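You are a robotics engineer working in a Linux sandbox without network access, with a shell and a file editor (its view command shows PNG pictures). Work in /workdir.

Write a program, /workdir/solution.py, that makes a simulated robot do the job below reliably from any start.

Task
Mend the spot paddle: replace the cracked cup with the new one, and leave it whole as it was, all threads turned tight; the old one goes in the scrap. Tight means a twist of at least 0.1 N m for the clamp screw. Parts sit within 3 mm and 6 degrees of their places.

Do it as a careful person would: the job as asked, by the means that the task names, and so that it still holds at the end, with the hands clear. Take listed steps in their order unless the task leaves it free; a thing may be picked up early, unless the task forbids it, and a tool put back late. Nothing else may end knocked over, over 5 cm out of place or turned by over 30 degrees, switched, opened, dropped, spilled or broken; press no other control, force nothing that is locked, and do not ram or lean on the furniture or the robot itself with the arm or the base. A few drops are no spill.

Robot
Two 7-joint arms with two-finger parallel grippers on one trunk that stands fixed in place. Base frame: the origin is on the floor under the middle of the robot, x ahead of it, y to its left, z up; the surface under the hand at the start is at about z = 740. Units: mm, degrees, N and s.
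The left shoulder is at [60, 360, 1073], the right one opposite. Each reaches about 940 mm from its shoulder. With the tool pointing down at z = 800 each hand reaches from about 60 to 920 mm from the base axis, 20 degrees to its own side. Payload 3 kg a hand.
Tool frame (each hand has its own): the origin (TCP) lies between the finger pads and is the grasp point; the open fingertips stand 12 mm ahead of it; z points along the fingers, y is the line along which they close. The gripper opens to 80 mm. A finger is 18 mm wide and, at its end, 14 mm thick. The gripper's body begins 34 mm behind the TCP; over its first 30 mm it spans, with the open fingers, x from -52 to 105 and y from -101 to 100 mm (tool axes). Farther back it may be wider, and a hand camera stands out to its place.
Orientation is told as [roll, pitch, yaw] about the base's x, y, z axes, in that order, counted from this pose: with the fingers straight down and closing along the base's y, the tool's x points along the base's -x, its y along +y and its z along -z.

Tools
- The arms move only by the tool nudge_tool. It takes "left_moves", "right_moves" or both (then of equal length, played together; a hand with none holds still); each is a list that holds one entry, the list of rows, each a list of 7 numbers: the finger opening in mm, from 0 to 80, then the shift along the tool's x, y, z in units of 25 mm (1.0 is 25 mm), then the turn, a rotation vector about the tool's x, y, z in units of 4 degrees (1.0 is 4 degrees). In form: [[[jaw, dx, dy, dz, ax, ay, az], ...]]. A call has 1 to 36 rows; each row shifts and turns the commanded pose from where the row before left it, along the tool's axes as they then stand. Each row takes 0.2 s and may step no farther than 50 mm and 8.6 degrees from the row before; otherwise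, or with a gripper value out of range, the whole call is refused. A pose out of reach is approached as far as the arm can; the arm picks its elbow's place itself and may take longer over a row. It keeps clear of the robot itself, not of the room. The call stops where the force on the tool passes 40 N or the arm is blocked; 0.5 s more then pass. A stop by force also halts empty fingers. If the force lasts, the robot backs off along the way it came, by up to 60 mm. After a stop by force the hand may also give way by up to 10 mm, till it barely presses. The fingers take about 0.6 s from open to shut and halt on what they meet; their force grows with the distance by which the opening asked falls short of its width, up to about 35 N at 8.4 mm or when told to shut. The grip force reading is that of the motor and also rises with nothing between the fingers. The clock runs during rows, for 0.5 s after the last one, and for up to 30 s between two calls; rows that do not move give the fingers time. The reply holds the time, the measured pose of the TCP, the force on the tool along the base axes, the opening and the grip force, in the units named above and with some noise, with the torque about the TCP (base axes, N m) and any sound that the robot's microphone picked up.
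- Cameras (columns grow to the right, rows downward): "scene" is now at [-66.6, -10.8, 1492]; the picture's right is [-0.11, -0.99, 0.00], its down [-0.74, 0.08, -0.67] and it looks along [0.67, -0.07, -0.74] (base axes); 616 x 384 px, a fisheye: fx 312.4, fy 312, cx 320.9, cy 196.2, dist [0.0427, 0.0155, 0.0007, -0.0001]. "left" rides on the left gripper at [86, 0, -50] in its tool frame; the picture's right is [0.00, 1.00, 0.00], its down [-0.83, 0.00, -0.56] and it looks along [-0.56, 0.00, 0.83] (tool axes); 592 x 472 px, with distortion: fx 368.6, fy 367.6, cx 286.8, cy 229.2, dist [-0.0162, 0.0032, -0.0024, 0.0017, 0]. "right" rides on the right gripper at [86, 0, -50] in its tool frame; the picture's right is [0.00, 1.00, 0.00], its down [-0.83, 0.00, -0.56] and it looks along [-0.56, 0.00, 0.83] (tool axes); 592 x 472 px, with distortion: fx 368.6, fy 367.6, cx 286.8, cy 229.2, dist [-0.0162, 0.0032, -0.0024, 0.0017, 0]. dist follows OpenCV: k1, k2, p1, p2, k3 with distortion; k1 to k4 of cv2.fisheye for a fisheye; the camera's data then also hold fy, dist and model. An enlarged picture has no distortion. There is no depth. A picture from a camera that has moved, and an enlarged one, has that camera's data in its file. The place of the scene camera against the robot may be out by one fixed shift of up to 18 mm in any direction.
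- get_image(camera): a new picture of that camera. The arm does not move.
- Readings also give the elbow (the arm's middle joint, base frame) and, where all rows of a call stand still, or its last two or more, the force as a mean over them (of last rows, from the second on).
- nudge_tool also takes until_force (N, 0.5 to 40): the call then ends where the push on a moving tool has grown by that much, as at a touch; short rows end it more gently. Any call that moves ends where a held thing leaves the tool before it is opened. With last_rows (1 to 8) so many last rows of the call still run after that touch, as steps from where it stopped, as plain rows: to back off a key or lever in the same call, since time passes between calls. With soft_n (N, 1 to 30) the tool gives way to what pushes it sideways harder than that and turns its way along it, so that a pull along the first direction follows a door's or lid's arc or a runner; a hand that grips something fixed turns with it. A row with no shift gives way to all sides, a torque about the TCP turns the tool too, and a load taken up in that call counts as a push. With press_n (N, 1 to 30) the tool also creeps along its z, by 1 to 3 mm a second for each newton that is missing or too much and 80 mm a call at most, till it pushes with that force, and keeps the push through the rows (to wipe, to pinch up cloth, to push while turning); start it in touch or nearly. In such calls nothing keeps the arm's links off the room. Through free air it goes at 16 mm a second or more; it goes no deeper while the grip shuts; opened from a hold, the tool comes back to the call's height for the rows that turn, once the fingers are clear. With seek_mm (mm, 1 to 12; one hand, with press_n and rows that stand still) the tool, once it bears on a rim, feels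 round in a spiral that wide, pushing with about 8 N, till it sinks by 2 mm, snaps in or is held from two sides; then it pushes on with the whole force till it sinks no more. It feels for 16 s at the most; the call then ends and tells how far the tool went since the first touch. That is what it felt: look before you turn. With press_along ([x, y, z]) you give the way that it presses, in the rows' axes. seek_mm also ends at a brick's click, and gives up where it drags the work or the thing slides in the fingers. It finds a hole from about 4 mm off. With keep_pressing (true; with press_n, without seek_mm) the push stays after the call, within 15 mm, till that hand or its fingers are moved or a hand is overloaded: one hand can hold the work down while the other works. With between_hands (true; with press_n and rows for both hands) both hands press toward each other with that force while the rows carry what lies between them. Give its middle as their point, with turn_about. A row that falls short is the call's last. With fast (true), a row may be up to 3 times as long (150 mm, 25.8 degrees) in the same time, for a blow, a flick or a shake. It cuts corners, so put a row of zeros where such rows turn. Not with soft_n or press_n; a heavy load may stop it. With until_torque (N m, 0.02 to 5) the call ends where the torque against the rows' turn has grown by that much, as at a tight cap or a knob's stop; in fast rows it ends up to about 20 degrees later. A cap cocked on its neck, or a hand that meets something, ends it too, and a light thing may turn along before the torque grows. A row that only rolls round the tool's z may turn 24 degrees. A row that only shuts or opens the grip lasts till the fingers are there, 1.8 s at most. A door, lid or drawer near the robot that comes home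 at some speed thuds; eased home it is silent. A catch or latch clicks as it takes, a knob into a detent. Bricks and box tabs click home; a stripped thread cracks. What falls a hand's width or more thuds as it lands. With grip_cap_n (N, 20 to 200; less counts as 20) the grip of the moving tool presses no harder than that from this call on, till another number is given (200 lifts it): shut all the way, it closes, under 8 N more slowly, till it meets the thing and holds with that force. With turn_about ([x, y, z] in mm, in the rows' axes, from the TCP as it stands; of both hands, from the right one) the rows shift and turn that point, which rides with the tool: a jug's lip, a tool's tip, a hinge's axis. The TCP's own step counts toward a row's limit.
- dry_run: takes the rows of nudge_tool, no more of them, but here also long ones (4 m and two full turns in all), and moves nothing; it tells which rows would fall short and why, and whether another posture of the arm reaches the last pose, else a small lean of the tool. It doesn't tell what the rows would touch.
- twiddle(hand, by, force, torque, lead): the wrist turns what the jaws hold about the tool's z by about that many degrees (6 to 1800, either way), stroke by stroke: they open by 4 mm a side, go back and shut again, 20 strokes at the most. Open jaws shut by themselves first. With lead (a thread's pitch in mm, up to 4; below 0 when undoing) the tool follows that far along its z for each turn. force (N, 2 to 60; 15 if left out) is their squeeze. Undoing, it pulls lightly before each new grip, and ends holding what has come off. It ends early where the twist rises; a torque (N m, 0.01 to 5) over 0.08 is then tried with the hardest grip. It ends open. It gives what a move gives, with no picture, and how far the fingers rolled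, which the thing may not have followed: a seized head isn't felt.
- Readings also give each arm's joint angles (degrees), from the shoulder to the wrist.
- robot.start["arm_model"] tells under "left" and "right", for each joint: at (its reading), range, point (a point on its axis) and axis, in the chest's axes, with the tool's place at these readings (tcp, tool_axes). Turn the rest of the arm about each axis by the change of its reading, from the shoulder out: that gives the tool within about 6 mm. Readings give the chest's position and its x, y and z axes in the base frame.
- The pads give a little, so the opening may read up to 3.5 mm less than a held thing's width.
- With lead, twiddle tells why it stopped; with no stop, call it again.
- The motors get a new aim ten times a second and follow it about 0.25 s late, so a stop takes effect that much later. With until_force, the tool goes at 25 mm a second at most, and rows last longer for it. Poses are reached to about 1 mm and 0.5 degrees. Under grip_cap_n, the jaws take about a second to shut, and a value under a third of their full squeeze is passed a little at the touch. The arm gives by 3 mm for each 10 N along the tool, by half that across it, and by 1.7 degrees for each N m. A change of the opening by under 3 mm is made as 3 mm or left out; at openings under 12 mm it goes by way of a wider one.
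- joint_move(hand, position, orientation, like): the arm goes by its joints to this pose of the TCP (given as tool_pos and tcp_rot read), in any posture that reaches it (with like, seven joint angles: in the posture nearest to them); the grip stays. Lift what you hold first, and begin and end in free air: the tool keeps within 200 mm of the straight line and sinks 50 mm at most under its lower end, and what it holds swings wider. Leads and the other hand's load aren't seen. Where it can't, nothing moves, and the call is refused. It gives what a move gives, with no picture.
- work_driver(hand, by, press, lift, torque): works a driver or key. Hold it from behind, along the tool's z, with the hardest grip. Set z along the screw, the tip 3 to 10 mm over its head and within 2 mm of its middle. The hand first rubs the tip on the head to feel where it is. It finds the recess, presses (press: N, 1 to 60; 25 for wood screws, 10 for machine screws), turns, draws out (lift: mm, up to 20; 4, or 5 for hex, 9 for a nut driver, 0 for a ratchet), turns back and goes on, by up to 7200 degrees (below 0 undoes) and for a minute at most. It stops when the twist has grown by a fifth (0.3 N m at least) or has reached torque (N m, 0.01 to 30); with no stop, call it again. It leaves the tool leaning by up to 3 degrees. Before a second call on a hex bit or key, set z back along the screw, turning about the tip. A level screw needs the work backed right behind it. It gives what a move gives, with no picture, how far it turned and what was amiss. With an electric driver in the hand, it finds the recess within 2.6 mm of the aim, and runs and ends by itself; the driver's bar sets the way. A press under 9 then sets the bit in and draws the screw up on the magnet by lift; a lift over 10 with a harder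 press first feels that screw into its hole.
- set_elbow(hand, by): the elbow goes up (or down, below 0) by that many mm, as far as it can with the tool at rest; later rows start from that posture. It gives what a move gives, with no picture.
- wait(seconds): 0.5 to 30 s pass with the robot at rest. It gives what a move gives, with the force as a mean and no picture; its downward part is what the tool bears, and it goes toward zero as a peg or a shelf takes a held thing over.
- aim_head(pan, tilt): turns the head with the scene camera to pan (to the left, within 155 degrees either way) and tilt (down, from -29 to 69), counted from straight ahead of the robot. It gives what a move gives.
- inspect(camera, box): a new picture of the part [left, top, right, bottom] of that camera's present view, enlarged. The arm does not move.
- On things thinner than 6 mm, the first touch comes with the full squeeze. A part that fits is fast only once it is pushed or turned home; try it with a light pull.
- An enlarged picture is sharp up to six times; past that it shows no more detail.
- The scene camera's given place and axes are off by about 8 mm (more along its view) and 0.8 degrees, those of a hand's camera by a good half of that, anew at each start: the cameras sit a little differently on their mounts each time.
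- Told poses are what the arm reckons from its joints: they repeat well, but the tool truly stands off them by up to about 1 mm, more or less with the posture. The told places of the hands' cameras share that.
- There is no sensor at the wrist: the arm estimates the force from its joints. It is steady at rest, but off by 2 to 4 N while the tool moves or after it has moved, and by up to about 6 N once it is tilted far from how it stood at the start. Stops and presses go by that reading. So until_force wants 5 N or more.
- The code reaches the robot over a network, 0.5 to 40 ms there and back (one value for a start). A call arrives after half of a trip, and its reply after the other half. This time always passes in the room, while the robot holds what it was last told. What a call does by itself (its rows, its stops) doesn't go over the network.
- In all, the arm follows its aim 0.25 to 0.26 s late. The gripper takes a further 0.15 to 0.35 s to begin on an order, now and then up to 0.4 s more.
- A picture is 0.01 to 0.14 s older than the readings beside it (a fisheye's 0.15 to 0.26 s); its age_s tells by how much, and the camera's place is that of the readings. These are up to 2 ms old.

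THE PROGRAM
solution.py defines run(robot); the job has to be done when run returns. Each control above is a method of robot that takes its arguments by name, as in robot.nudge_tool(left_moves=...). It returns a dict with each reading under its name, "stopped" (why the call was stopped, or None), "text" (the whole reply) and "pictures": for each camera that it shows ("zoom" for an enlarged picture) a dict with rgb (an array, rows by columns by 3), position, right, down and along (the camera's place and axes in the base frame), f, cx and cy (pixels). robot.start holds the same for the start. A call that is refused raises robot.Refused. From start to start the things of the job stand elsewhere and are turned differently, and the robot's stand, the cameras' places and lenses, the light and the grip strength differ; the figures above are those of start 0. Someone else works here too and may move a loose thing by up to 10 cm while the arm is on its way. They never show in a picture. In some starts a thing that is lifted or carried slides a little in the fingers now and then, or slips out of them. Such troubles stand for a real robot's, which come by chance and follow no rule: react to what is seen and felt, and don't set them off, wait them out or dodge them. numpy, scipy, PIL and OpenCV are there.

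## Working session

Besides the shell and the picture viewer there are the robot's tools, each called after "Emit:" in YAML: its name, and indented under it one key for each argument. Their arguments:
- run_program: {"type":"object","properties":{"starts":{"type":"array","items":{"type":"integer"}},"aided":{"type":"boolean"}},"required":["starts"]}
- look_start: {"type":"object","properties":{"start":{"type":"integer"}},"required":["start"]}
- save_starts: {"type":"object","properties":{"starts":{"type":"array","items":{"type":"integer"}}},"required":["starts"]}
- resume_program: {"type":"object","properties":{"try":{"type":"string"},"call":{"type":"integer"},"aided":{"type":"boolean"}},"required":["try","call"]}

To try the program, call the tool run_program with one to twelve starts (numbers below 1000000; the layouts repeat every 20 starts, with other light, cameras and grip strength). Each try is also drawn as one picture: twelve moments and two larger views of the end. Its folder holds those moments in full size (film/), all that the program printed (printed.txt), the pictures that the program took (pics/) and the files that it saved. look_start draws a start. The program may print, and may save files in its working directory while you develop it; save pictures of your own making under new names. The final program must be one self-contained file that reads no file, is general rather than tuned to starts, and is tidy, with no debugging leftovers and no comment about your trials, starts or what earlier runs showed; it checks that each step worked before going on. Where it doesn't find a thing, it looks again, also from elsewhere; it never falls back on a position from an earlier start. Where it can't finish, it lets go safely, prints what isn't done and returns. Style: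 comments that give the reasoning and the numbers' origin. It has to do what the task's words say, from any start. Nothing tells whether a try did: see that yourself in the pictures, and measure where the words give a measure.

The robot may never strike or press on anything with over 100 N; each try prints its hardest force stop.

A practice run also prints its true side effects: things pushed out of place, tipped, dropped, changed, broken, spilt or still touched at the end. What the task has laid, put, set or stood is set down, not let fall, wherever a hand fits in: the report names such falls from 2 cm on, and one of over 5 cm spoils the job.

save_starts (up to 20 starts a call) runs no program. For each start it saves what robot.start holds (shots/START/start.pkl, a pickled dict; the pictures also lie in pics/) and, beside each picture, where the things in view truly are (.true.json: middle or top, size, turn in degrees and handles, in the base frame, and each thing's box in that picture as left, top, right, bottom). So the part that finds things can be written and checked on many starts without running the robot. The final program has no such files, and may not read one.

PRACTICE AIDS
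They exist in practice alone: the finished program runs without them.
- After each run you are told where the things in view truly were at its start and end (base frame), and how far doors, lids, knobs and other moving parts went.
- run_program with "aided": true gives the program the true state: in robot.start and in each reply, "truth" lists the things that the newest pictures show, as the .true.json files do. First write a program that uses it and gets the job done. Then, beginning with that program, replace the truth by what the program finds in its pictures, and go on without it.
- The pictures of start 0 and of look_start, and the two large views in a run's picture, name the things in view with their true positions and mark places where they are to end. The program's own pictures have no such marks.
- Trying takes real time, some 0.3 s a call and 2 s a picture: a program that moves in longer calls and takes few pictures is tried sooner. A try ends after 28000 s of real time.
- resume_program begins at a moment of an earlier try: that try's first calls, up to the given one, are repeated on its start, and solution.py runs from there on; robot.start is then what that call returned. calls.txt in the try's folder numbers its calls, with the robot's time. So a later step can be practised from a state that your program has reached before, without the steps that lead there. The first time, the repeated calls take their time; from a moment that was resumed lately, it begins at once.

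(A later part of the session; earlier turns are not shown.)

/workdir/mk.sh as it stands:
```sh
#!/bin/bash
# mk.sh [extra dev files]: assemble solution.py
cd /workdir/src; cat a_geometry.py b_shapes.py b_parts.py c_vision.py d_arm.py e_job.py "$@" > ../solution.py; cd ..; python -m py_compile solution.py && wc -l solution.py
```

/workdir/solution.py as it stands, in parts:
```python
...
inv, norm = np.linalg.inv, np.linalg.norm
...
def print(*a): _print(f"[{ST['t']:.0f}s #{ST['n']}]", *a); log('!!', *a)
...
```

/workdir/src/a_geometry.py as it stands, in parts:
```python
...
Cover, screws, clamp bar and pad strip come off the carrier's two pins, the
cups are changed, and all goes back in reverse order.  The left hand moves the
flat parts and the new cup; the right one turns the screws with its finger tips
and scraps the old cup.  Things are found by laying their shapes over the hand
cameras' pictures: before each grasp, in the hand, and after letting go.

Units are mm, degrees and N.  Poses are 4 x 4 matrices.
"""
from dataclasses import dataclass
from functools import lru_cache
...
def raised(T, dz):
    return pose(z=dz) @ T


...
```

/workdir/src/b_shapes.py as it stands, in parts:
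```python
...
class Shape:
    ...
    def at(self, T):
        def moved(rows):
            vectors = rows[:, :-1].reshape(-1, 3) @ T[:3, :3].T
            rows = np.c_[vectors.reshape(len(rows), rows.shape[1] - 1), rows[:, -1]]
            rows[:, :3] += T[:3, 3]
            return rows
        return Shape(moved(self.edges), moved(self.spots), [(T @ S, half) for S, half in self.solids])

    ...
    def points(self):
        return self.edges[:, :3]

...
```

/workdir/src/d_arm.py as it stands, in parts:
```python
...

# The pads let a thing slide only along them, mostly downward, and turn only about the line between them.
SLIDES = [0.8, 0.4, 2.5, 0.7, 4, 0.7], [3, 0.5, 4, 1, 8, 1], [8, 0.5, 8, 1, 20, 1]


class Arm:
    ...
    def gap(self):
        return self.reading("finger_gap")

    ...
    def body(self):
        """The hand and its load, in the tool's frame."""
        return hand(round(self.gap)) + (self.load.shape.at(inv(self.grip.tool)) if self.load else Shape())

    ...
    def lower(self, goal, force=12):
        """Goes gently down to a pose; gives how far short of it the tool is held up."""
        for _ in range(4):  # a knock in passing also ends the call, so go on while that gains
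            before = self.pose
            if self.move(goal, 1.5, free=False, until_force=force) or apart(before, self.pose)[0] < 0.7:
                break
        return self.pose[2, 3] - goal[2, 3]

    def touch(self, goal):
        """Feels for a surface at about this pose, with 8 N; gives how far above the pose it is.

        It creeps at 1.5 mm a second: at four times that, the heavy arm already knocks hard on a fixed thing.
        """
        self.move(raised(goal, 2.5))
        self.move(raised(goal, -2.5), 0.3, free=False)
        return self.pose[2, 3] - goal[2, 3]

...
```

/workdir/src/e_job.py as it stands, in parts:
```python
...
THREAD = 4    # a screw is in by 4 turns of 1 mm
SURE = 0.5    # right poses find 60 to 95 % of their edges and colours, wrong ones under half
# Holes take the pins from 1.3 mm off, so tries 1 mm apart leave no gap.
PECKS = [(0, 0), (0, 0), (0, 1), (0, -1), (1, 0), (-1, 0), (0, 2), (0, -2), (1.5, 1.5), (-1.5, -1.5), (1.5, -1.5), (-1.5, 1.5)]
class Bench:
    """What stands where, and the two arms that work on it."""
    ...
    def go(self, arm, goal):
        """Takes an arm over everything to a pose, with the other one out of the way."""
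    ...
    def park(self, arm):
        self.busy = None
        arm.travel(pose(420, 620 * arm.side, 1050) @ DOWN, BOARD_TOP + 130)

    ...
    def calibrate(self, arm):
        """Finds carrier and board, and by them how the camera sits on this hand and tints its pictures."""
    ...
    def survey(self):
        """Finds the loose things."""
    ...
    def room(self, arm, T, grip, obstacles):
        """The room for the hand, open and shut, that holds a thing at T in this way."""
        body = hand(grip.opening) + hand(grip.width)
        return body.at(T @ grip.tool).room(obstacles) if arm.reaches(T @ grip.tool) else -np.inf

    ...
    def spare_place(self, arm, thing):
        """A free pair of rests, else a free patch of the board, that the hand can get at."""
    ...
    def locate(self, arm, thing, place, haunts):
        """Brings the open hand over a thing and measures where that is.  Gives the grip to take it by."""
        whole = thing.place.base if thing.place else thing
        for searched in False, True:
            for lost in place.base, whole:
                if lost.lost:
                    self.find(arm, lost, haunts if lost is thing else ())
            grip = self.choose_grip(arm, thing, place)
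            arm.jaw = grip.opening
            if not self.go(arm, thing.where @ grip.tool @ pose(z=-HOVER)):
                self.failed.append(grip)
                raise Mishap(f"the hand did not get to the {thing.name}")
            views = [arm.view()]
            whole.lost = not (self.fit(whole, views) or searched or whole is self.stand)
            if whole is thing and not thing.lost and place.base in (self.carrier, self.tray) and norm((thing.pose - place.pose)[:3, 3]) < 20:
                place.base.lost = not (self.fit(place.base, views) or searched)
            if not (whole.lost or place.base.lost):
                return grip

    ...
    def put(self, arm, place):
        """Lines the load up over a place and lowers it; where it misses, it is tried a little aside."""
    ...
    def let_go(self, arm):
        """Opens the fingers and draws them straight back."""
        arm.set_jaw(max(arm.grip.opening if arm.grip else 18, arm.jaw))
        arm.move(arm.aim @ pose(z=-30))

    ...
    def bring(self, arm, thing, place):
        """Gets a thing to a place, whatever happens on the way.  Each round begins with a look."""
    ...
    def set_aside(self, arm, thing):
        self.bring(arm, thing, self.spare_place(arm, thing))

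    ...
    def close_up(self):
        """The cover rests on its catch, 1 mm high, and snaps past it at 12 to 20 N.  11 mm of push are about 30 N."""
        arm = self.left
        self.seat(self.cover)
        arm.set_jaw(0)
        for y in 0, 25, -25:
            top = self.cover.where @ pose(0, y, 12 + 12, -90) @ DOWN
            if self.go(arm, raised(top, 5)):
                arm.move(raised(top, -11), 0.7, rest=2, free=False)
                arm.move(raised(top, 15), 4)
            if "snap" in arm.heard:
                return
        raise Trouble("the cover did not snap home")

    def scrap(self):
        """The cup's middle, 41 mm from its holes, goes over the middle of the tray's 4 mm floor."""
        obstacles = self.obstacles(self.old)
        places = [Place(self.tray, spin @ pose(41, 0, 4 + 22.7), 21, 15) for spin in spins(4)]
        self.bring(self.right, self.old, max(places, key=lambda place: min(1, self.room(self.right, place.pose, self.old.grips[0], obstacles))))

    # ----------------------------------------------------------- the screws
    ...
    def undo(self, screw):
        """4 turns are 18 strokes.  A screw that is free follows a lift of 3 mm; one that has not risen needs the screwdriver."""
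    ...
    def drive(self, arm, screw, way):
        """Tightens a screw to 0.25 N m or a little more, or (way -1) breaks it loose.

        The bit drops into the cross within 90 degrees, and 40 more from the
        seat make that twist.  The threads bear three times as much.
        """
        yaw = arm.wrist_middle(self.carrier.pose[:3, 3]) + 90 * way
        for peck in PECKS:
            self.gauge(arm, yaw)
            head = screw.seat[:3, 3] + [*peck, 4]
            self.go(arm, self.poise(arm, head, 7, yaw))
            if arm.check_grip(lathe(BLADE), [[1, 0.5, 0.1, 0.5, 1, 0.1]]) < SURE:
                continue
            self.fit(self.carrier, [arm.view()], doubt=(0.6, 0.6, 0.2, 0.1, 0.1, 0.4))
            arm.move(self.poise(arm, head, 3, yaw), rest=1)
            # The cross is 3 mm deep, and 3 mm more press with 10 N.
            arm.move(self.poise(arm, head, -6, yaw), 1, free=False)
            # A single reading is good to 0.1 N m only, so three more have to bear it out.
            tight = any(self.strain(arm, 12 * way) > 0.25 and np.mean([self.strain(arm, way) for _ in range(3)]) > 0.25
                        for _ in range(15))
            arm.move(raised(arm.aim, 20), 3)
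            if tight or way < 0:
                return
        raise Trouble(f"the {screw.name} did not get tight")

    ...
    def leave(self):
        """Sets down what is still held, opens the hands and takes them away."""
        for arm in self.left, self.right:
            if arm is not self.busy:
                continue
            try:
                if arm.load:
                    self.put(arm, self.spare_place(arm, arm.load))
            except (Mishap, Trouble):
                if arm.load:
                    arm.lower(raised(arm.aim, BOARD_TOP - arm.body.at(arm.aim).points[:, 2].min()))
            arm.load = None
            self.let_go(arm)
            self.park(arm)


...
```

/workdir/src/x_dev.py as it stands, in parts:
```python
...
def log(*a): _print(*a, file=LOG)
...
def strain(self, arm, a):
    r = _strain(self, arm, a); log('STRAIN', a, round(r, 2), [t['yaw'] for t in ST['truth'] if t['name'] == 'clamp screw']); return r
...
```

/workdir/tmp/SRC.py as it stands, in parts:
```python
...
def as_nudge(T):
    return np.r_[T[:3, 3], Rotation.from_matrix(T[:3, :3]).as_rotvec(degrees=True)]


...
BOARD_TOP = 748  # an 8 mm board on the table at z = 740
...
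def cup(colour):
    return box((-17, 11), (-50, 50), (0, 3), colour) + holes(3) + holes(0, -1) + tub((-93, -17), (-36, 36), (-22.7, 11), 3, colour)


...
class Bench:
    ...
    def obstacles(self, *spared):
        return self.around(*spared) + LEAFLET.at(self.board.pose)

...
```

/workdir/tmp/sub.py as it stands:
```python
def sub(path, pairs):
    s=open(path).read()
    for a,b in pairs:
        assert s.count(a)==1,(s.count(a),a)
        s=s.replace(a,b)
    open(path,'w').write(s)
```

```bash
cd /workdir && mkdir -p old/v5 && cp src/*.py old/v5/ && python - <<'E'
import sys; sys.path.insert(0,'tmp')
from sub import sub
sub('src/a_geometry.py',[
('''cups are changed, and all goes back in reverse order.  The left hand moves the
flat parts and the new cup; the right one turns the screws with its finger tips
and scraps the old cup.  Things are found by laying their shapes over the hand
cameras' pictures: before each grasp, in the hand, and after letting go.
''','''cups are changed, and all goes back in reverse order.  The left hand moves the
flat parts and the new cup; the right one scraps the old cup and runs the screws
out and in with its finger tips.  These can't be trusted with 0.1 N m, so the
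screwdriver does the tightening.  Things are found by laying their shapes over
the hand cameras' pictures: before each grasp, in the hand, and after letting go.
'''),
('from dataclasses','from contextlib import suppress\nfrom dataclasses'),
])
sub('src/d_arm.py',[
('It creeps at 1.5 mm a second: at four times that, the heavy arm already knocks hard on a fixed thing.','It creeps at 1.5 mm a second, since the heavy arm knocks on a fixed thing before a stop takes effect.'),
('''# The pads let a thing slide only along them, mostly downward, and turn only about the line between them.
''','''# The pads let a thing slide only along them, mostly downward, and turn only about
# the line between them.  These are a slight, a fair and a wide slide, as nudges.
'''),
])
sub('src/e_job.py',[
('SURE = 0.5    # right poses find 60 to 95 % of their edges and colours, wrong ones under half','SURE = 0.5    # a pose is believed when most of its edges and colours are seen'),
('# Holes take the pins from 1.3 mm off, so tries 1 mm apart leave no gap.','# The 6 mm holes take the pins\' 3.4 mm tips from 1.3 mm off, so tries 1 mm apart leave no gap.'),
('"""The cover rests on its catch, 1 mm high, and snaps past it at 12 to 20 N.  11 mm of push are about 30 N."""',
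 '"""The cover rests on its catch, 1 mm high.  Push fits take up to 25 N, and 11 mm of push are over 30 N."""'),
('''        """Tightens a screw to 0.25 N m or a little more, or (way -1) breaks it loose.

        The bit drops into the cross within 90 degrees, and 40 more from the
        seat make that twist.  The threads bear three times as much.
        """''','''        """Tightens a screw that is seated, or (way -1) breaks it loose.

        The wrist's estimate is good to 0.1 N m, so it aims at 0.25 to be sure of 0.1.
        Of the 15 steps of 12 degrees, the bit needs up to half to drop into the cross.
        """'''),
('''            # A single reading is good to 0.1 N m only, so three more have to bear it out.
            tight = any(self.strain(arm, 12 * way) > 0.25 and''','''            # Where one reading comes near the aim, the mean of three more decides.
            tight = any(self.strain(arm, 12 * way) > 0.18 and'''),
('''        for arm in self.left, self.right:
            if arm is not self.busy:
                continue
            try:
                if arm.load:
                    self.put(arm, self.spare_place(arm, arm.load))
            except (Mishap, Trouble):
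                if arm.load:
                    arm.lower(raised(arm.aim, BOARD_TOP - arm.body.at(arm.aim).points[:, 2].min()))
            arm.load = None
            self.let_go(arm)
            self.park(arm)
''','''        arm = self.busy
        if not arm:
            return
        with suppress(Mishap, Trouble):
            if arm.load:
                self.put(arm, self.spare_place(arm, arm.load))
        with suppress(Mishap):
            if arm.load:  # no place would take it, so it goes straight down till it touches
                arm.lower(raised(arm.aim, BOARD_TOP - arm.body.at(arm.aim).points[:, 2].min()))
        arm.load = None
        self.let_go(arm)
        self.park(arm)
'''),
('''"""Sets down what is still held, opens the hands and takes them away."""''','''"""Sets down what the hand at work still holds, opens it and takes it away."""'''),
])
E
cat > src/y_short.py <<'E'

def _run(robot):
    b = Bench(robot); b.park(b.left); b.calibrate(b.right); b.calibrate(b.left); b.survey(); b.set_aside(b.left, b.cover)
    spin = b.spin; calls = []
    def weak(screw, way, strokes):
        calls.append(1); spin(screw, way, 0 if len(calls) == 1 else strokes)
    b.spin = weak
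    try: b.undo(b.screws[int(robot.start['left_tool_pos'][0]) % 2])
    finally: b.leave()
E
sed -i 's/^STAGE = .*/STAGE = 0/' src/x_dev.py; ./mk.sh x_dev.py y_short.py
```

```text
1633 solution.py
```

Emit:
run_program:
  starts: [252,254,255]
  aided: true

```text
start 252: the program ran to its end; ended at 368 s after 189 calls; force stops 0; side effects: none; picture: runs/045_start252/film.png
truly, at the start (base frame, mm): new cup middle [535.0, 118.0, 765.0], turned -173.0 degrees; clamp bar middle [405.0, 0.0, 801.0], turned -90.0 degrees; screw cover middle [405.0, 0.0, 813.0], turned -90.0 degrees; cracked cup middle [364.0, 0.0, 783.0], turned -90.0 degrees; scrap top [525.0, -140.0, 752.0], turned -90.0 degrees; red scrap tray middle [525.0, -140.0, 760.0], turned -90.0 degrees; spot paddle leaflet middle [760.0, -50.0, 873.0], turned -87.0 degrees; cross screwdriver middle [385.0, -258.0, 763.0], turned 0.0 degrees; paddle carrier middle [377.0, 0.0, 780.0], turned -90.0 degrees; spot paddle board middle [435.0, 0.0, 756.0], turned -90.0 degrees
truly, at the end (base frame, mm): new cup middle [535.0, 118.0, 765.0], turned -173.0 degrees; clamp bar middle [405.0, 0.0, 801.0], turned -90.0 degrees; clamp screw middle [365.0, -135.0, 763.0], turned -31.0 degrees; screw cover middle [311.0, 189.0, 762.0], turned -90.0 degrees; cracked cup middle [364.0, 0.0, 783.0], turned -90.0 degrees; scrap top [525.0, -140.0, 752.0], turned -90.0 degrees; sponge middle [590.0, 770.0, 820.0]; disinfectant spray middle [580.0, 917.0, 917.0], turned 0.0 degrees
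truly, parts that move: disinfectant spray trigger turns from 0 (shut) to 22 (open) degrees: -0 at the start, -0 to -0 on the way, -0 at the end
cpu 19

start 254: the program ran to its end; ended at 355 s after 187 calls; force stops 0; side effects: none; picture: runs/045_start254/film.png
truly, at the start (base frame, mm): new cup middle [645.0, 200.0, 765.0], turned -90.0 degrees; rubber pad strip middle [505.0, 0.0, 794.0], turned -90.0 degrees; clamp bar middle [505.0, 0.0, 801.0], turned -90.0 degrees; screw cover middle [505.0, 0.0, 813.0], turned -90.0 degrees; cracked cup middle [464.0, 0.0, 783.0], turned -90.0 degrees; scrap top [625.0, -140.0, 752.0], turned -90.0 degrees; red scrap tray middle [625.0, -140.0, 760.0], turned -90.0 degrees; cross screwdriver middle [485.0, -258.0, 763.0], turned 0.0 degrees; paddle carrier middle [477.0, 0.0, 780.0], turned -90.0 degrees; spot paddle board middle [535.0, 0.0, 756.0], turned -90.0 degrees; spot paddle leaflet middle [862.0, -47.0, 873.0], turned -80.0 degrees
truly, at the end (base frame, mm): new cup middle [645.0, 200.0, 765.0], turned -90.0 degrees; clamp bar middle [505.0, 1.0, 801.0], turned -90.0 degrees; clamp screw middle [465.0, -135.0, 763.0], turned -30.0 degrees; screw cover middle [412.0, 190.0, 762.0], turned -90.0 degrees; cracked cup middle [464.0, 0.0, 783.0], turned -90.0 degrees; scrap top [625.0, -140.0, 752.0], turned -90.0 degrees; sponge middle [690.0, 770.0, 820.0]; disinfectant spray middle [680.0, 917.0, 917.0], turned 0.0 degrees
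truly, parts that move: disinfectant spray trigger turns from 0 (shut) to 22 (open) degrees: -0 at the start, -0 to -0 on the way, -0 at the end
cpu 19

start 255: the program ran to its end; ended at 353 s after 187 calls; force stops 0; side effects: none; picture: runs/045_start255/film.png
truly, at the start (base frame, mm): new cup middle [642.0, 149.0, 765.0], turned -21.0 degrees; clamp bar middle [505.0, 50.0, 801.0], turned -90.0 degrees; screw cover middle [505.0, 50.0, 813.0], turned -90.0 degrees; cracked cup middle [464.0, 50.0, 783.0], turned -90.0 degrees; scrap top [625.0, -90.0, 752.0], turned -90.0 degrees; cross screwdriver middle [485.0, -208.0, 763.0], turned 0.0 degrees; red scrap tray middle [625.0, -90.0, 760.0], turned -90.0 degrees; paddle carrier middle [477.0, 50.0, 780.0], turned -90.0 degrees; spot paddle board middle [535.0, 50.0, 756.0], turned -90.0 degrees; spot paddle leaflet middle [832.0, 25.0, 873.0], turned -93.0 degrees
truly, at the end (base frame, mm): new cup middle [642.0, 149.0, 765.0], turned -21.0 degrees; clamp bar middle [506.0, 52.0, 801.0], turned -90.0 degrees; clamp screw middle [465.0, -85.0, 763.0], turned -15.0 degrees; screw cover middle [413.0, 240.0, 762.0], turned -90.0 degrees; cracked cup middle [466.0, 52.0, 783.0], turned -90.0 degrees; scrap top [625.0, -90.0, 752.0], turned -90.0 degrees; sponge middle [690.0, 820.0, 820.0]
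truly, parts that move: disinfectant spray trigger turns from 0 (shut) to 22 (open) degrees: -0 at the start, -0 to -0 on the way, -0 at the end
cpu 20
```

```bash
cd /workdir; for s in 252 254 255; do grep -E "^(STRAIN|PROUD)" runs/045_start$s/log.txt | awk '{printf "%s ", ($1=="PROUD"? "P"$2 : $4)} END{print ""}'; done; ./mk.sh; python -m pyflakes solution.py 2>&1 | head; awk 'length>135{print FILENAME": "FNR": "length}' solution.py; grep -n -i -E "trial|start [0-9]|earlier|debug|todo|open\(|pickle|truth" solution.py
```

```text
P-0.1 [-81.0, [-72.0, [-60.0, [-48.0, [-36.0, [-24.0, [-12.0, [0.0, [12.0, [24.0, [36.0, [48.0, [60.0, [72.0, [84.0, 
P-0.2 [-86.0, [-74.0, [-63.0, [-50.0, [-38.0, [-26.0, [-14.0, [-2.0, [10.0, [22.0, [34.0, [46.0, [58.0, [70.0, [82.0, 
P0.9 [-82.0, [-73.0, [-61.0, [-49.0, [-37.0, [-25.0, [-13.0, [0.0, [11.0, [23.0, [35.0, [47.0, [59.0, [72.0, [84.0, 
1513 solution.py
python3.13: No module named pyflakes
solution.py: 1120: 141
solution.py: 1273: 144
```

```bash
cd /workdir && python - <<'E'
import sys; sys.path.insert(0,'tmp')
from sub import sub
sub('src/e_job.py',[
('''            if whole is thing and not thing.lost and place.base in (self.carrier, self.tray) and norm((thing.pose - place.pose)[:3, 3]) < 20:
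                place.base.lost''','''            arrived = whole is thing and not thing.lost and norm((thing.pose - place.pose)[:3, 3]) < 20
            if arrived and place.base in (self.carrier, self.tray):  # these are loose, and may have been pushed along
                place.base.lost'''),
('''        self.bring(self.right, self.old, max(places, key=lambda place: min(1, self.room(self.right, place.pose, self.old.grips[0], obstacles))))
''','''        rooms = [min(1, self.room(self.right, place.pose, self.old.grips[0], obstacles)) for place in places]
        self.bring(self.right, self.old, places[np.argmax(rooms)])
'''),
])
E
./mk.sh; python - <<'E'
import ast,re,collections
s=open('/workdir/solution.py').read(); t=ast.parse(s)
names=[n.name for n in ast.walk(t) if isinstance(n,(ast.FunctionDef,ast.ClassDef))]
for n in t.body:
    if isinstance(n,ast.Assign): names+=[x.id for g in n.targets for x in ast.walk(g) if isinstance(x,ast.Name)]
    if isinstance(n,(ast.Import,ast.ImportFrom)): names+=[a.asname or a.name for a in n.names]
print([n for n in set(names) if len(re.findall(r'\b'+n+r'\b',s))<2])
E
cp solution.py old/final_a.py
```

```text
1515 solution.py
['__add__']
```

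Emit:
run_program:
  starts: [300,301,302,303,304,305,306,307,308,309,310,311]

```text
start 300: the program ran to its end; ended at 1020 s after 512 calls; force stops 0; side effects: none; picture: runs/046_start300/film.png
truly, at the start (base frame, mm): new cup middle [595.0, 250.0, 765.0], turned -90.0 degrees; rubber pad strip middle [455.0, 50.0, 794.0], turned -90.0 degrees; clamp bar middle [455.0, 50.0, 801.0], turned -90.0 degrees; screw cover middle [455.0, 50.0, 813.0], turned -90.0 degrees; cracked cup middle [414.0, 50.0, 783.0], turned -90.0 degrees; scrap top [575.0, -90.0, 752.0], turned -90.0 degrees; red scrap tray middle [575.0, -90.0, 760.0], turned -90.0 degrees; cross screwdriver middle [435.0, -208.0, 763.0], turned 0.0 degrees; spot paddle leaflet middle [786.0, 60.0, 873.0], turned -86.0 degrees; spot paddle board middle [485.0, 50.0, 756.0], turned -90.0 degrees; paddle carrier middle [427.0, 50.0, 780.0], turned -90.0 degrees
truly, at the end (base frame, mm): new cup middle [415.0, 50.0, 783.0], turned -90.0 degrees; rubber pad strip middle [455.0, 51.0, 794.0], turned -90.0 degrees; clamp bar middle [455.0, 51.0, 801.0], turned -90.0 degrees; clamp screw middle [455.0, 15.0, 796.0], turned 108.0 degrees; screw cover middle [455.0, 51.0, 813.0], turned -90.0 degrees; cracked cup middle [576.0, -90.0, 769.0], turned -90.0 degrees; scrap top [575.0, -90.0, 752.0], turned -90.0 degrees
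The paddle is mended.

start 301: the program ran to its end; ended at 985 s after 487 calls; force stops 0; side effects: none; picture: runs/046_start301/film.png
truly, at the start (base frame, mm): new cup middle [629.0, -31.0, 765.0], turned 11.0 degrees; rubber pad strip middle [505.0, -50.0, 794.0], turned -90.0 degrees; clamp bar middle [505.0, -50.0, 801.0], turned -90.0 degrees; screw cover middle [505.0, -50.0, 813.0], turned -90.0 degrees; cracked cup middle [464.0, -50.0, 783.0], turned -90.0 degrees; scrap top [625.0, -190.0, 752.0], turned -90.0 degrees; cross screwdriver middle [485.0, -308.0, 763.0], turned 0.0 degrees; red scrap tray middle [625.0, -190.0, 760.0], turned -90.0 degrees; paddle carrier middle [477.0, -50.0, 780.0], turned -90.0 degrees; spot paddle leaflet middle [836.0, -3.0, 873.0], turned -94.0 degrees; spot paddle board middle [535.0, -50.0, 756.0], turned -90.0 degrees
truly, at the end (base frame, mm): new cup middle [465.0, -50.0, 783.0], turned -90.0 degrees; rubber pad strip middle [505.0, -50.0, 794.0], turned -89.0 degrees; clamp bar middle [504.0, -50.0, 801.0], turned -90.0 degrees; clamp screw middle [505.0, -14.0, 796.0], turned 142.0 degrees; clamp screw middle [504.0, -86.0, 796.0], turned 145.0 degrees; screw cover middle [505.0, -50.0, 813.0], turned -90.0 degrees; cracked cup middle [624.0, -190.0, 769.0], turned 180.0 degrees; scrap top [625.0, -190.0, 752.0], turned -90.0 degrees; sponge middle [690.0, 720.0, 820.0]; disinfectant spray middle [680.0, 867.0, 917.0], turned 0.0 degrees; cross screwdriver middle [485.0, -305.0, 763.0], turned -1.0 degrees
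truly, parts that move: disinfectant spray trigger turns from 0 (shut) to 22 (open) degrees: -0 at the start, -0 to -0 on the way, -0 at the end
The paddle is mended.

start 302: the program ran to its end; ended at 1012 s after 502 calls; force stops 0; side effects: none; picture: runs/046_start302/film.png
truly, at the start (base frame, mm): new cup middle [695.0, 250.0, 765.0], turned -90.0 degrees; rubber pad strip middle [555.0, 50.0, 794.0], turned -90.0 degrees; clamp bar middle [555.0, 50.0, 801.0], turned -90.0 degrees; screw cover middle [555.0, 50.0, 813.0], turned -90.0 degrees; cracked cup middle [514.0, 50.0, 783.0], turned -90.0 degrees; scrap top [675.0, -90.0, 752.0], turned -90.0 degrees; cross screwdriver middle [535.0, -208.0, 763.0], turned 0.0 degrees; red scrap tray middle [675.0, -90.0, 760.0], turned -90.0 degrees; paddle carrier middle [527.0, 50.0, 780.0], turned -90.0 degrees; spot paddle board middle [585.0, 50.0, 756.0], turned -90.0 degrees; spot paddle leaflet middle [881.0, 18.0, 873.0], turned -87.0 degrees
truly, at the end (base frame, mm): new cup middle [516.0, 50.0, 783.0], turned -90.0 degrees; rubber pad strip middle [557.0, 50.0, 794.0], turned -90.0 degrees; clamp bar middle [557.0, 49.0, 801.0], turned -90.0 degrees; clamp screw middle [557.0, 86.0, 796.0], turned 167.0 degrees; clamp screw middle [556.0, 14.0, 796.0], turned 161.0 degrees; screw cover middle [556.0, 50.0, 813.0], turned -91.0 degrees; cracked cup middle [675.0, -89.0, 769.0], turned 90.0 degrees; scrap top [675.0, -90.0, 752.0], turned -90.0 degrees; sponge middle [740.0, 820.0, 820.0]
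truly, parts that move: disinfectant spray trigger turns from 0 (shut) to 22 (open) degrees: -0 at the start, -0 to -0 on the way, -0 at the end
The paddle is mended.

start 303: the program ran to its end; ended at 999 s after 482 calls; force stops 0; side effects: none; picture: runs/046_start303/film.png
truly, at the start (base frame, mm): new cup middle [523.0, 139.0, 765.0], turned -83.0 degrees; clamp bar middle [405.0, 0.0, 801.0], turned -90.0 degrees; screw cover middle [405.0, 0.0, 813.0], turned -90.0 degrees; cracked cup middle [364.0, 0.0, 783.0], turned -90.0 degrees; scrap top [525.0, -140.0, 752.0], turned -90.0 degrees; red scrap tray middle [525.0, -140.0, 760.0], turned -90.0 degrees; cross screwdriver middle [385.0, -258.0, 763.0], turned 0.0 degrees; spot paddle leaflet middle [745.0, -25.0, 873.0], turned -85.0 degrees; spot paddle board middle [435.0, 0.0, 756.0], turned -90.0 degrees; paddle carrier middle [377.0, 0.0, 780.0], turned -90.0 degrees; yellow sorting bin middle [900.0, 395.0, 767.0], turned -90.0 degrees; grey sorting bin middle [900.0, -395.0, 767.0], turned -90.0 degrees
truly, at the end (base frame, mm): new cup middle [363.0, 0.0, 783.0], turned -90.0 degrees; rubber pad strip middle [404.0, 0.0, 794.0], turned -90.0 degrees; clamp bar middle [404.0, 0.0, 801.0], turned -90.0 degrees; clamp screw middle [404.0, 35.0, 796.0], turned 142.0 degrees; clamp screw middle [404.0, -37.0, 796.0], turned 139.0 degrees; screw cover middle [404.0, -1.0, 813.0], turned -91.0 degrees; cracked cup middle [524.0, -140.0, 769.0], turned 90.0 degrees; scrap top [525.0, -140.0, 752.0], turned -90.0 degrees; sponge middle [590.0, 770.0, 820.0]; disinfectant spray middle [580.0, 917.0, 917.0], turned 0.0 degrees
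The paddle is mended.

start 304: the program ran to its end; ended at 1003 s after 501 calls; force stops 0; side effects: none; picture: runs/046_start304/film.png
truly, at the start (base frame, mm): new cup middle [669.0, 193.0, 765.0], turned -109.0 degrees; rubber pad strip middle [505.0, -100.0, 794.0], turned -90.0 degrees; clamp bar middle [505.0, -100.0, 801.0], turned -90.0 degrees; screw cover middle [505.0, -100.0, 813.0], turned -90.0 degrees; cracked cup middle [464.0, -100.0, 783.0], turned -90.0 degrees; scrap top [625.0, -240.0, 752.0], turned -90.0 degrees; cross screwdriver middle [485.0, -358.0, 763.0], turned 0.0 degrees; paddle carrier middle [477.0, -100.0, 780.0], turned -90.0 degrees; red scrap tray middle [625.0, -240.0, 760.0], turned -90.0 degrees; spot paddle board middle [535.0, -100.0, 756.0], turned -90.0 degrees; spot paddle leaflet middle [861.0, -134.0, 873.0], turned -95.0 degrees
truly, at the end (base frame, mm): new cup middle [465.0, -101.0, 783.0], turned -91.0 degrees; rubber pad strip middle [505.0, -102.0, 794.0], turned -91.0 degrees; clamp bar middle [505.0, -102.0, 801.0], turned -91.0 degrees; clamp screw middle [505.0, -65.0, 796.0], turned 101.0 degrees; clamp screw middle [504.0, -137.0, 796.0], turned 126.0 degrees; screw cover middle [505.0, -101.0, 813.0], turned -91.0 degrees; cracked cup middle [625.0, -240.0, 769.0], turned 90.0 degrees; scrap top [625.0, -240.0, 752.0], turned -90.0 degrees; sponge middle [690.0, 670.0, 820.0]; disinfectant spray middle [680.0, 817.0, 917.0], turned 0.0 degrees; cross screwdriver middle [487.0, -355.0, 763.0], turned -1.0 degrees
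truly, parts that move: disinfectant spray trigger turns from 0 (shut) to 22 (open) degrees: -0 at the start, -0 to -0 on the way, -0 at the end
The paddle is mended.

start 305: the program ran to its end; ended at 529 s after 242 calls; force stops 0; side effects: none; picture: runs/046_start305/film.png
truly, at the start (base frame, mm): new cup middle [485.0, 229.0, 765.0], turned -173.0 degrees; clamp bar middle [405.0, -50.0, 801.0], turned -90.0 degrees; screw cover middle [405.0, -50.0, 813.0], turned -90.0 degrees; cracked cup middle [364.0, -50.0, 783.0], turned -90.0 degrees; scrap top [525.0, -190.0, 752.0], turned -90.0 degrees; red scrap tray middle [525.0, -190.0, 760.0], turned -90.0 degrees; spot paddle leaflet middle [726.0, 7.0, 873.0], turned -92.0 degrees; cross screwdriver middle [385.0, -308.0, 763.0], turned 0.0 degrees; spot paddle board middle [435.0, -50.0, 756.0], turned -90.0 degrees; paddle carrier middle [377.0, -50.0, 780.0], turned -90.0 degrees; grey sorting bin middle [900.0, -445.0, 767.0], turned -90.0 degrees
truly, at the end (base frame, mm): new cup middle [485.0, 229.0, 765.0], turned -173.0 degrees; rubber pad strip middle [504.0, -61.0, 750.0], turned -90.0 degrees; clamp bar middle [369.0, 140.0, 760.0], turned -90.0 degrees; clamp screw middle [366.0, -186.0, 763.0], turned 138.0 degrees; clamp screw middle [365.0, -230.0, 763.0], turned 131.0 degrees; screw cover middle [313.0, 140.0, 762.0], turned -90.0 degrees; cracked cup middle [525.0, -191.0, 769.0], turned 180.0 degrees; scrap top [525.0, -190.0, 752.0], turned -90.0 degrees; sponge middle [590.0, 720.0, 820.0]; disinfectant spray middle [580.0, 867.0, 917.0], turned 0.0 degrees; cross screwdriver middle [385.0, -308.0, 763.0], turned 0.0 degrees
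truly, parts that move: disinfectant spray trigger turns from 0 (shut) to 22 (open) degrees: -0 at the start, -0 to -0 on the way, -0 at the end
Trying again: the pad strip has to be taken another way.
Trying again: the cracked cup slipped out of the fingers.
Giving up: the new cup lies so that it cannot be grasped. Not done: fit the new cup; fit the pad strip; fit the clamp bar; run the left screw in; run the right screw in; tighten the screws; press the cover on.

start 306: the program ran to its end; ended at 998 s after 499 calls; force stops 0; side effects: none; picture: runs/046_start306/film.png
truly, at the start (base frame, mm): new cup middle [597.0, 69.0, 765.0], turned -128.0 degrees; rubber pad strip middle [455.0, -50.0, 794.0], turned -90.0 degrees; clamp bar middle [455.0, -50.0, 801.0], turned -90.0 degrees; screw cover middle [455.0, -50.0, 813.0], turned -90.0 degrees; cracked cup middle [414.0, -50.0, 783.0], turned -90.0 degrees; scrap top [575.0, -190.0, 752.0], turned -90.0 degrees; cross screwdriver middle [435.0, -308.0, 763.0], turned 0.0 degrees; spot paddle board middle [485.0, -50.0, 756.0], turned -90.0 degrees; paddle carrier middle [427.0, -50.0, 780.0], turned -90.0 degrees; red scrap tray middle [575.0, -190.0, 760.0], turned -90.0 degrees; spot paddle leaflet middle [797.0, -92.0, 873.0], turned -86.0 degrees
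truly, at the end (base frame, mm): new cup middle [414.0, -51.0, 783.0], turned -91.0 degrees; rubber pad strip middle [455.0, -51.0, 794.0], turned -90.0 degrees; clamp bar middle [454.0, -51.0, 801.0], turned -91.0 degrees; clamp screw middle [454.0, -87.0, 796.0], turned 79.0 degrees; screw cover middle [454.0, -51.0, 813.0], turned -91.0 degrees; cracked cup middle [575.0, -190.0, 769.0], turned 180.0 degrees; scrap top [575.0, -190.0, 752.0], turned -90.0 degrees; sponge middle [640.0, 720.0, 820.0]; disinfectant spray middle [630.0, 867.0, 917.0], turned 0.0 degrees; cross screwdriver middle [433.0, -306.0, 763.0], turned -1.0 degrees
The paddle is mended.

start 307: the program ran to its end; ended at 1029 s after 512 calls; force stops 1, the hardest at 40 N; side effects: none; picture: runs/046_start307/film.png
truly, at the start (base frame, mm): new cup middle [591.0, 112.0, 765.0], turned 88.0 degrees; clamp bar middle [455.0, 0.0, 801.0], turned -90.0 degrees; screw cover middle [455.0, 0.0, 813.0], turned -90.0 degrees; cracked cup middle [414.0, 0.0, 783.0], turned -90.0 degrees; scrap top [575.0, -140.0, 752.0], turned -90.0 degrees; red scrap tray middle [575.0, -140.0, 760.0], turned -90.0 degrees; cross screwdriver middle [435.0, -258.0, 763.0], turned 0.0 degrees; spot paddle leaflet middle [824.0, -36.0, 873.0], turned -87.0 degrees; spot paddle board middle [485.0, 0.0, 756.0], turned -90.0 degrees; paddle carrier middle [427.0, 0.0, 780.0], turned -90.0 degrees; grey sorting bin middle [950.0, -395.0, 767.0], turned -90.0 degrees
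truly, at the end (base frame, mm): new cup middle [414.0, -1.0, 783.0], turned -90.0 degrees; rubber pad strip middle [455.0, 0.0, 794.0], turned -89.0 degrees; clamp bar middle [455.0, 0.0, 801.0], turned -89.0 degrees; clamp screw middle [455.0, 35.0, 796.0], turned 152.0 degrees; clamp screw middle [455.0, -37.0, 796.0], turned 138.0 degrees; screw cover middle [455.0, -1.0, 813.0], turned -90.0 degrees; cracked cup middle [575.0, -141.0, 769.0], turned 180.0 degrees; scrap top [575.0, -140.0, 752.0], turned -90.0 degrees; sponge middle [640.0, 770.0, 820.0]
truly, parts that move: disinfectant spray trigger turns from 0 (shut) to 22 (open) degrees: -0 at the start, -0 to -0 on the way, -0 at the end
Trying again: the clamp bar slipped out of the fingers.
The paddle is mended.

start 308: the program ran to its end; ended at 1070 s after 538 calls; force stops 0; side effects: none; picture: runs/046_start308/film.png
truly, at the start (base frame, mm): new cup middle [647.0, 48.0, 765.0], turned -126.0 degrees; rubber pad strip middle [505.0, -100.0, 794.0], turned -90.0 degrees; clamp bar middle [505.0, -100.0, 801.0], turned -90.0 degrees; screw cover middle [505.0, -100.0, 813.0], turned -90.0 degrees; cracked cup middle [464.0, -100.0, 783.0], turned -90.0 degrees; scrap top [625.0, -240.0, 752.0], turned -90.0 degrees; cross screwdriver middle [485.0, -358.0, 763.0], turned 0.0 degrees; red scrap tray middle [625.0, -240.0, 760.0], turned -90.0 degrees; spot paddle leaflet middle [836.0, -73.0, 873.0], turned -90.0 degrees; spot paddle board middle [535.0, -100.0, 756.0], turned -90.0 degrees; paddle carrier middle [477.0, -100.0, 780.0], turned -90.0 degrees
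truly, at the end (base frame, mm): new cup middle [463.0, -98.0, 783.0], turned -92.0 degrees; rubber pad strip middle [503.0, -100.0, 794.0], turned -92.0 degrees; clamp bar middle [503.0, -100.0, 801.0], turned -92.0 degrees; clamp screw middle [504.0, -64.0, 796.0], turned 81.0 degrees; clamp screw middle [503.0, -136.0, 796.0], turned 152.0 degrees; screw cover middle [503.0, -100.0, 813.0], turned -92.0 degrees; cracked cup middle [625.0, -240.0, 769.0], turned 0.0 degrees; scrap top [625.0, -240.0, 752.0], turned -90.0 degrees; disinfectant spray trigger middle [680.0, 780.0, 979.0], turned to -0.0 degrees (shut 0.0, open 22.0); sponge middle [690.0, 670.0, 820.0]; disinfectant spray middle [680.0, 817.0, 917.0], turned 0.0 degrees; cross screwdriver middle [486.0, -356.0, 763.0], turned -2.0 degrees
truly, parts that move: disinfectant spray trigger turns from 0 (shut) to 22 (open) degrees: -0 at the start, -0 to -0 on the way, -0 at the end
Trying again: the pad strip slipped out of the fingers.
Trying again: the pad strip slipped out of the fingers.
The paddle is mended.

start 309: the program ran to its end; ended at 981 s after 503 calls; force stops 0; side effects: none; picture: runs/046_start309/film.png
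truly, at the start (base frame, mm): new cup middle [595.0, 200.0, 765.0], turned -90.0 degrees; rubber pad strip middle [455.0, 0.0, 794.0], turned -90.0 degrees; clamp bar middle [455.0, 0.0, 801.0], turned -90.0 degrees; screw cover middle [455.0, 0.0, 813.0], turned -90.0 degrees; cracked cup middle [414.0, 0.0, 783.0], turned -90.0 degrees; scrap top [575.0, -140.0, 752.0], turned -90.0 degrees; cross screwdriver middle [435.0, -258.0, 763.0], turned 0.0 degrees; red scrap tray middle [575.0, -140.0, 760.0], turned -90.0 degrees; paddle carrier middle [427.0, 0.0, 780.0], turned -90.0 degrees; spot paddle board middle [485.0, 0.0, 756.0], turned -90.0 degrees; spot paddle leaflet middle [779.0, -4.0, 873.0], turned -92.0 degrees
truly, at the end (base frame, mm): new cup middle [415.0, -1.0, 783.0], turned -90.0 degrees; rubber pad strip middle [456.0, -1.0, 794.0], turned -90.0 degrees; clamp bar middle [455.0, -2.0, 801.0], turned -91.0 degrees; clamp screw middle [455.0, -38.0, 796.0], turned 110.0 degrees; screw cover middle [455.0, -2.0, 813.0], turned -90.0 degrees; cracked cup middle [575.0, -139.0, 769.0], turned 180.0 degrees; scrap top [575.0, -140.0, 752.0], turned -90.0 degrees; sponge middle [640.0, 770.0, 820.0]; disinfectant spray middle [630.0, 917.0, 917.0], turned 0.0 degrees
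truly, parts that move: disinfectant spray trigger turns from 0 (shut) to 22 (open) degrees: -0 at the start, -0 to -0 on the way, -0 at the end
The paddle is mended.

start 310: the program ran to its end; ended at 975 s after 481 calls; force stops 2, the hardest at 50 N; side effects: none; picture: runs/046_start310/film.png
truly, at the start (base frame, mm): new cup middle [563.0, 223.0, 765.0], turned 171.0 degrees; clamp bar middle [405.0, -50.0, 801.0], turned -90.0 degrees; screw cover middle [405.0, -50.0, 813.0], turned -90.0 degrees; cracked cup middle [364.0, -50.0, 783.0], turned -90.0 degrees; scrap top [525.0, -190.0, 752.0], turned -90.0 degrees; red scrap tray middle [525.0, -190.0, 760.0], turned -90.0 degrees; spot paddle leaflet middle [756.0, -105.0, 873.0], turned -82.0 degrees; cross screwdriver middle [385.0, -308.0, 763.0], turned 0.0 degrees; spot paddle board middle [435.0, -50.0, 756.0], turned -90.0 degrees; paddle carrier middle [377.0, -50.0, 780.0], turned -90.0 degrees
truly, at the end (base frame, mm): new cup middle [365.0, -54.0, 783.0], turned -89.0 degrees; rubber pad strip middle [405.0, -53.0, 794.0], turned -89.0 degrees; clamp bar middle [405.0, -53.0, 801.0], turned -89.0 degrees; clamp screw middle [405.0, -17.0, 796.0], turned 126.0 degrees; clamp screw middle [405.0, -89.0, 796.0], turned 162.0 degrees; screw cover middle [405.0, -53.0, 813.0], turned -89.0 degrees; cracked cup middle [525.0, -190.0, 769.0], turned 0.0 degrees; scrap top [525.0, -190.0, 752.0], turned -90.0 degrees; sponge middle [590.0, 720.0, 820.0]; disinfectant spray middle [580.0, 867.0, 917.0], turned 0.0 degrees; cross screwdriver middle [388.0, -306.0, 763.0], turned -1.0 degrees
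truly, parts that move: disinfectant spray trigger turns from 0 (shut) to 22 (open) degrees: -0 at the start, -0 to -0 on the way, -0 at the end
The paddle is mended.

start 311: the program ran to its end; ended at 972 s after 483 calls; force stops 1, the hardest at 40 N; side effects: none; picture: runs/046_start311/film.png
truly, at the start (base frame, mm): new cup middle [545.0, 150.0, 765.0], turned -90.0 degrees; rubber pad strip middle [405.0, -50.0, 794.0], turned -90.0 degrees; clamp bar middle [405.0, -50.0, 801.0], turned -90.0 degrees; screw cover middle [405.0, -50.0, 813.0], turned -90.0 degrees; cracked cup middle [364.0, -50.0, 783.0], turned -90.0 degrees; scrap top [525.0, -190.0, 752.0], turned -90.0 degrees; red scrap tray middle [525.0, -190.0, 760.0], turned -90.0 degrees; spot paddle leaflet middle [733.0, -25.0, 873.0], turned -93.0 degrees; cross screwdriver middle [385.0, -308.0, 763.0], turned 0.0 degrees; paddle carrier middle [377.0, -50.0, 780.0], turned -90.0 degrees; spot paddle board middle [435.0, -50.0, 756.0], turned -90.0 degrees
truly, at the end (base frame, mm): new cup middle [365.0, -52.0, 783.0], turned -91.0 degrees; rubber pad strip middle [406.0, -53.0, 794.0], turned -91.0 degrees; clamp bar middle [406.0, -53.0, 801.0], turned -91.0 degrees; clamp screw middle [407.0, -17.0, 796.0], turned 113.0 degrees; clamp screw middle [406.0, -89.0, 796.0], turned 135.0 degrees; screw cover middle [406.0, -53.0, 813.0], turned -91.0 degrees; cracked cup middle [525.0, -190.0, 769.0], turned -90.0 degrees; scrap top [525.0, -190.0, 752.0], turned -90.0 degrees; sponge middle [590.0, 720.0, 820.0]; disinfectant spray middle [580.0, 867.0, 917.0], turned 0.0 degrees; cross screwdriver middle [386.0, -308.0, 763.0], turned -1.0 degrees
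truly, parts that move: disinfectant spray trigger turns from 0 (shut) to 22 (open) degrees: -0 at the start, -0 to -0 on the way, -0 at the end
The paddle is mended.
```

```bash
cd /workdir; r=runs/046_start305; ls $r $r/pics | tail -24 | tr '\n' ' '; echo; tail -22 $r/calls.txt | cut -c1-160
```

```text
232_right.json 232_right.png 244_right.json 244_right.png 246_right.json 246_right.png 248_right.json 248_right.png 251_right.json 251_right.png 253_right.json 253_right.png 255_right.json 255_right.png 257_right.json 257_right.png 259_right.json 259_right.png 261_right.json 261_right.png 272_right.json 272_right.png 279_right.json 279_right.png 
221 497.7 s nudge_tool
222 497.8 s get_image
223 499.4 s nudge_tool
224 501.9 s nudge_tool
225 502.9 s nudge_tool
226 504.5 s nudge_tool
227 505.5 s nudge_tool
228 506.4 s nudge_tool
229 507.4 s nudge_tool
230 508.3 s nudge_tool
231 512.5 s nudge_tool
232 512.6 s get_image
233 514.2 s nudge_tool
234 515.2 s nudge_tool
235 519.0 s nudge_tool
236 519.9 s nudge_tool
237 521.3 s nudge_tool
238 522.9 s nudge_tool
239 522.9 s get_image
240 524.0 s nudge_tool
241 525.4 s nudge_tool
242 529.3 s nudge_tool
```

View /workdir/runs/046_start305/film.png

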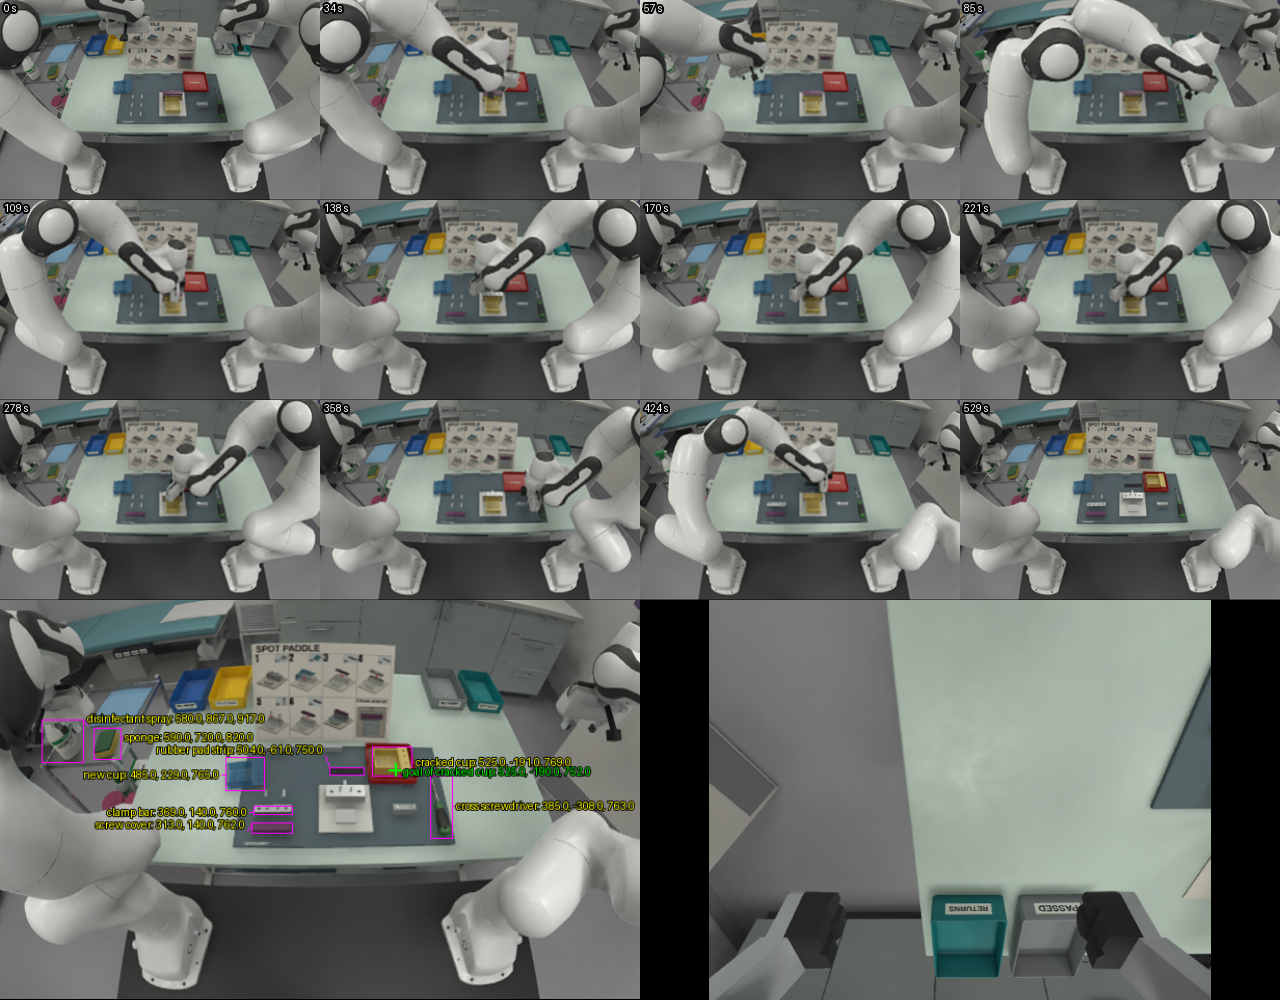

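```bash
cd /workdir && cat > src/y_survey.py <<'E'

def _run(robot):
    b = Bench(robot); b.park(b.left); b.calibrate(b.right); b.calibrate(b.left); b.survey()
    ob = b.obstacles(b.new)
    log('ROOMS', [round(b.room(b.left, b.new.where, g, ob), 1) for g in b.new.grips])
    for t in b.tray, b.new, b.driver: log('END', t.name, as_nudge(t.pose))
    b.leave()
E
./mk.sh x_dev.py y_survey.py
```

```text
1633 solution.py
```

Emit:
run_program:
  starts: [305]
  aided: true

```text
start 305: the program ran to its end; ended at 129 s after 53 calls; force stops 0; side effects: none; picture: runs/047_start305/film.png
truly, at the start (base frame, mm): new cup middle [485.0, 229.0, 765.0], turned -173.0 degrees; clamp bar middle [405.0, -50.0, 801.0], turned -90.0 degrees; screw cover middle [405.0, -50.0, 813.0], turned -90.0 degrees; cracked cup middle [364.0, -50.0, 783.0], turned -90.0 degrees; scrap top [525.0, -190.0, 752.0], turned -90.0 degrees; red scrap tray middle [525.0, -190.0, 760.0], turned -90.0 degrees; spot paddle leaflet middle [726.0, 7.0, 873.0], turned -92.0 degrees; cross screwdriver middle [385.0, -308.0, 763.0], turned 0.0 degrees; spot paddle board middle [435.0, -50.0, 756.0], turned -90.0 degrees; paddle carrier middle [377.0, -50.0, 780.0], turned -90.0 degrees; grey sorting bin middle [900.0, -445.0, 767.0], turned -90.0 degrees
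truly, at the end (base frame, mm): new cup middle [485.0, 229.0, 765.0], turned -173.0 degrees; clamp bar middle [405.0, -50.0, 801.0], turned -90.0 degrees; screw cover middle [405.0, -50.0, 813.0], turned -90.0 degrees; cracked cup middle [364.0, -50.0, 783.0], turned -90.0 degrees; scrap top [525.0, -190.0, 752.0], turned -90.0 degrees; sponge middle [590.0, 720.0, 820.0]; disinfectant spray middle [580.0, 867.0, 917.0], turned 0.0 degrees; cross screwdriver middle [385.0, -308.0, 763.0], turned 0.0 degrees
truly, parts that move: disinfectant spray trigger turns from 0 (shut) to 22 (open) degrees: -0 at the start, -0 to -0 on the way, -0 at the end
cpu 38
```

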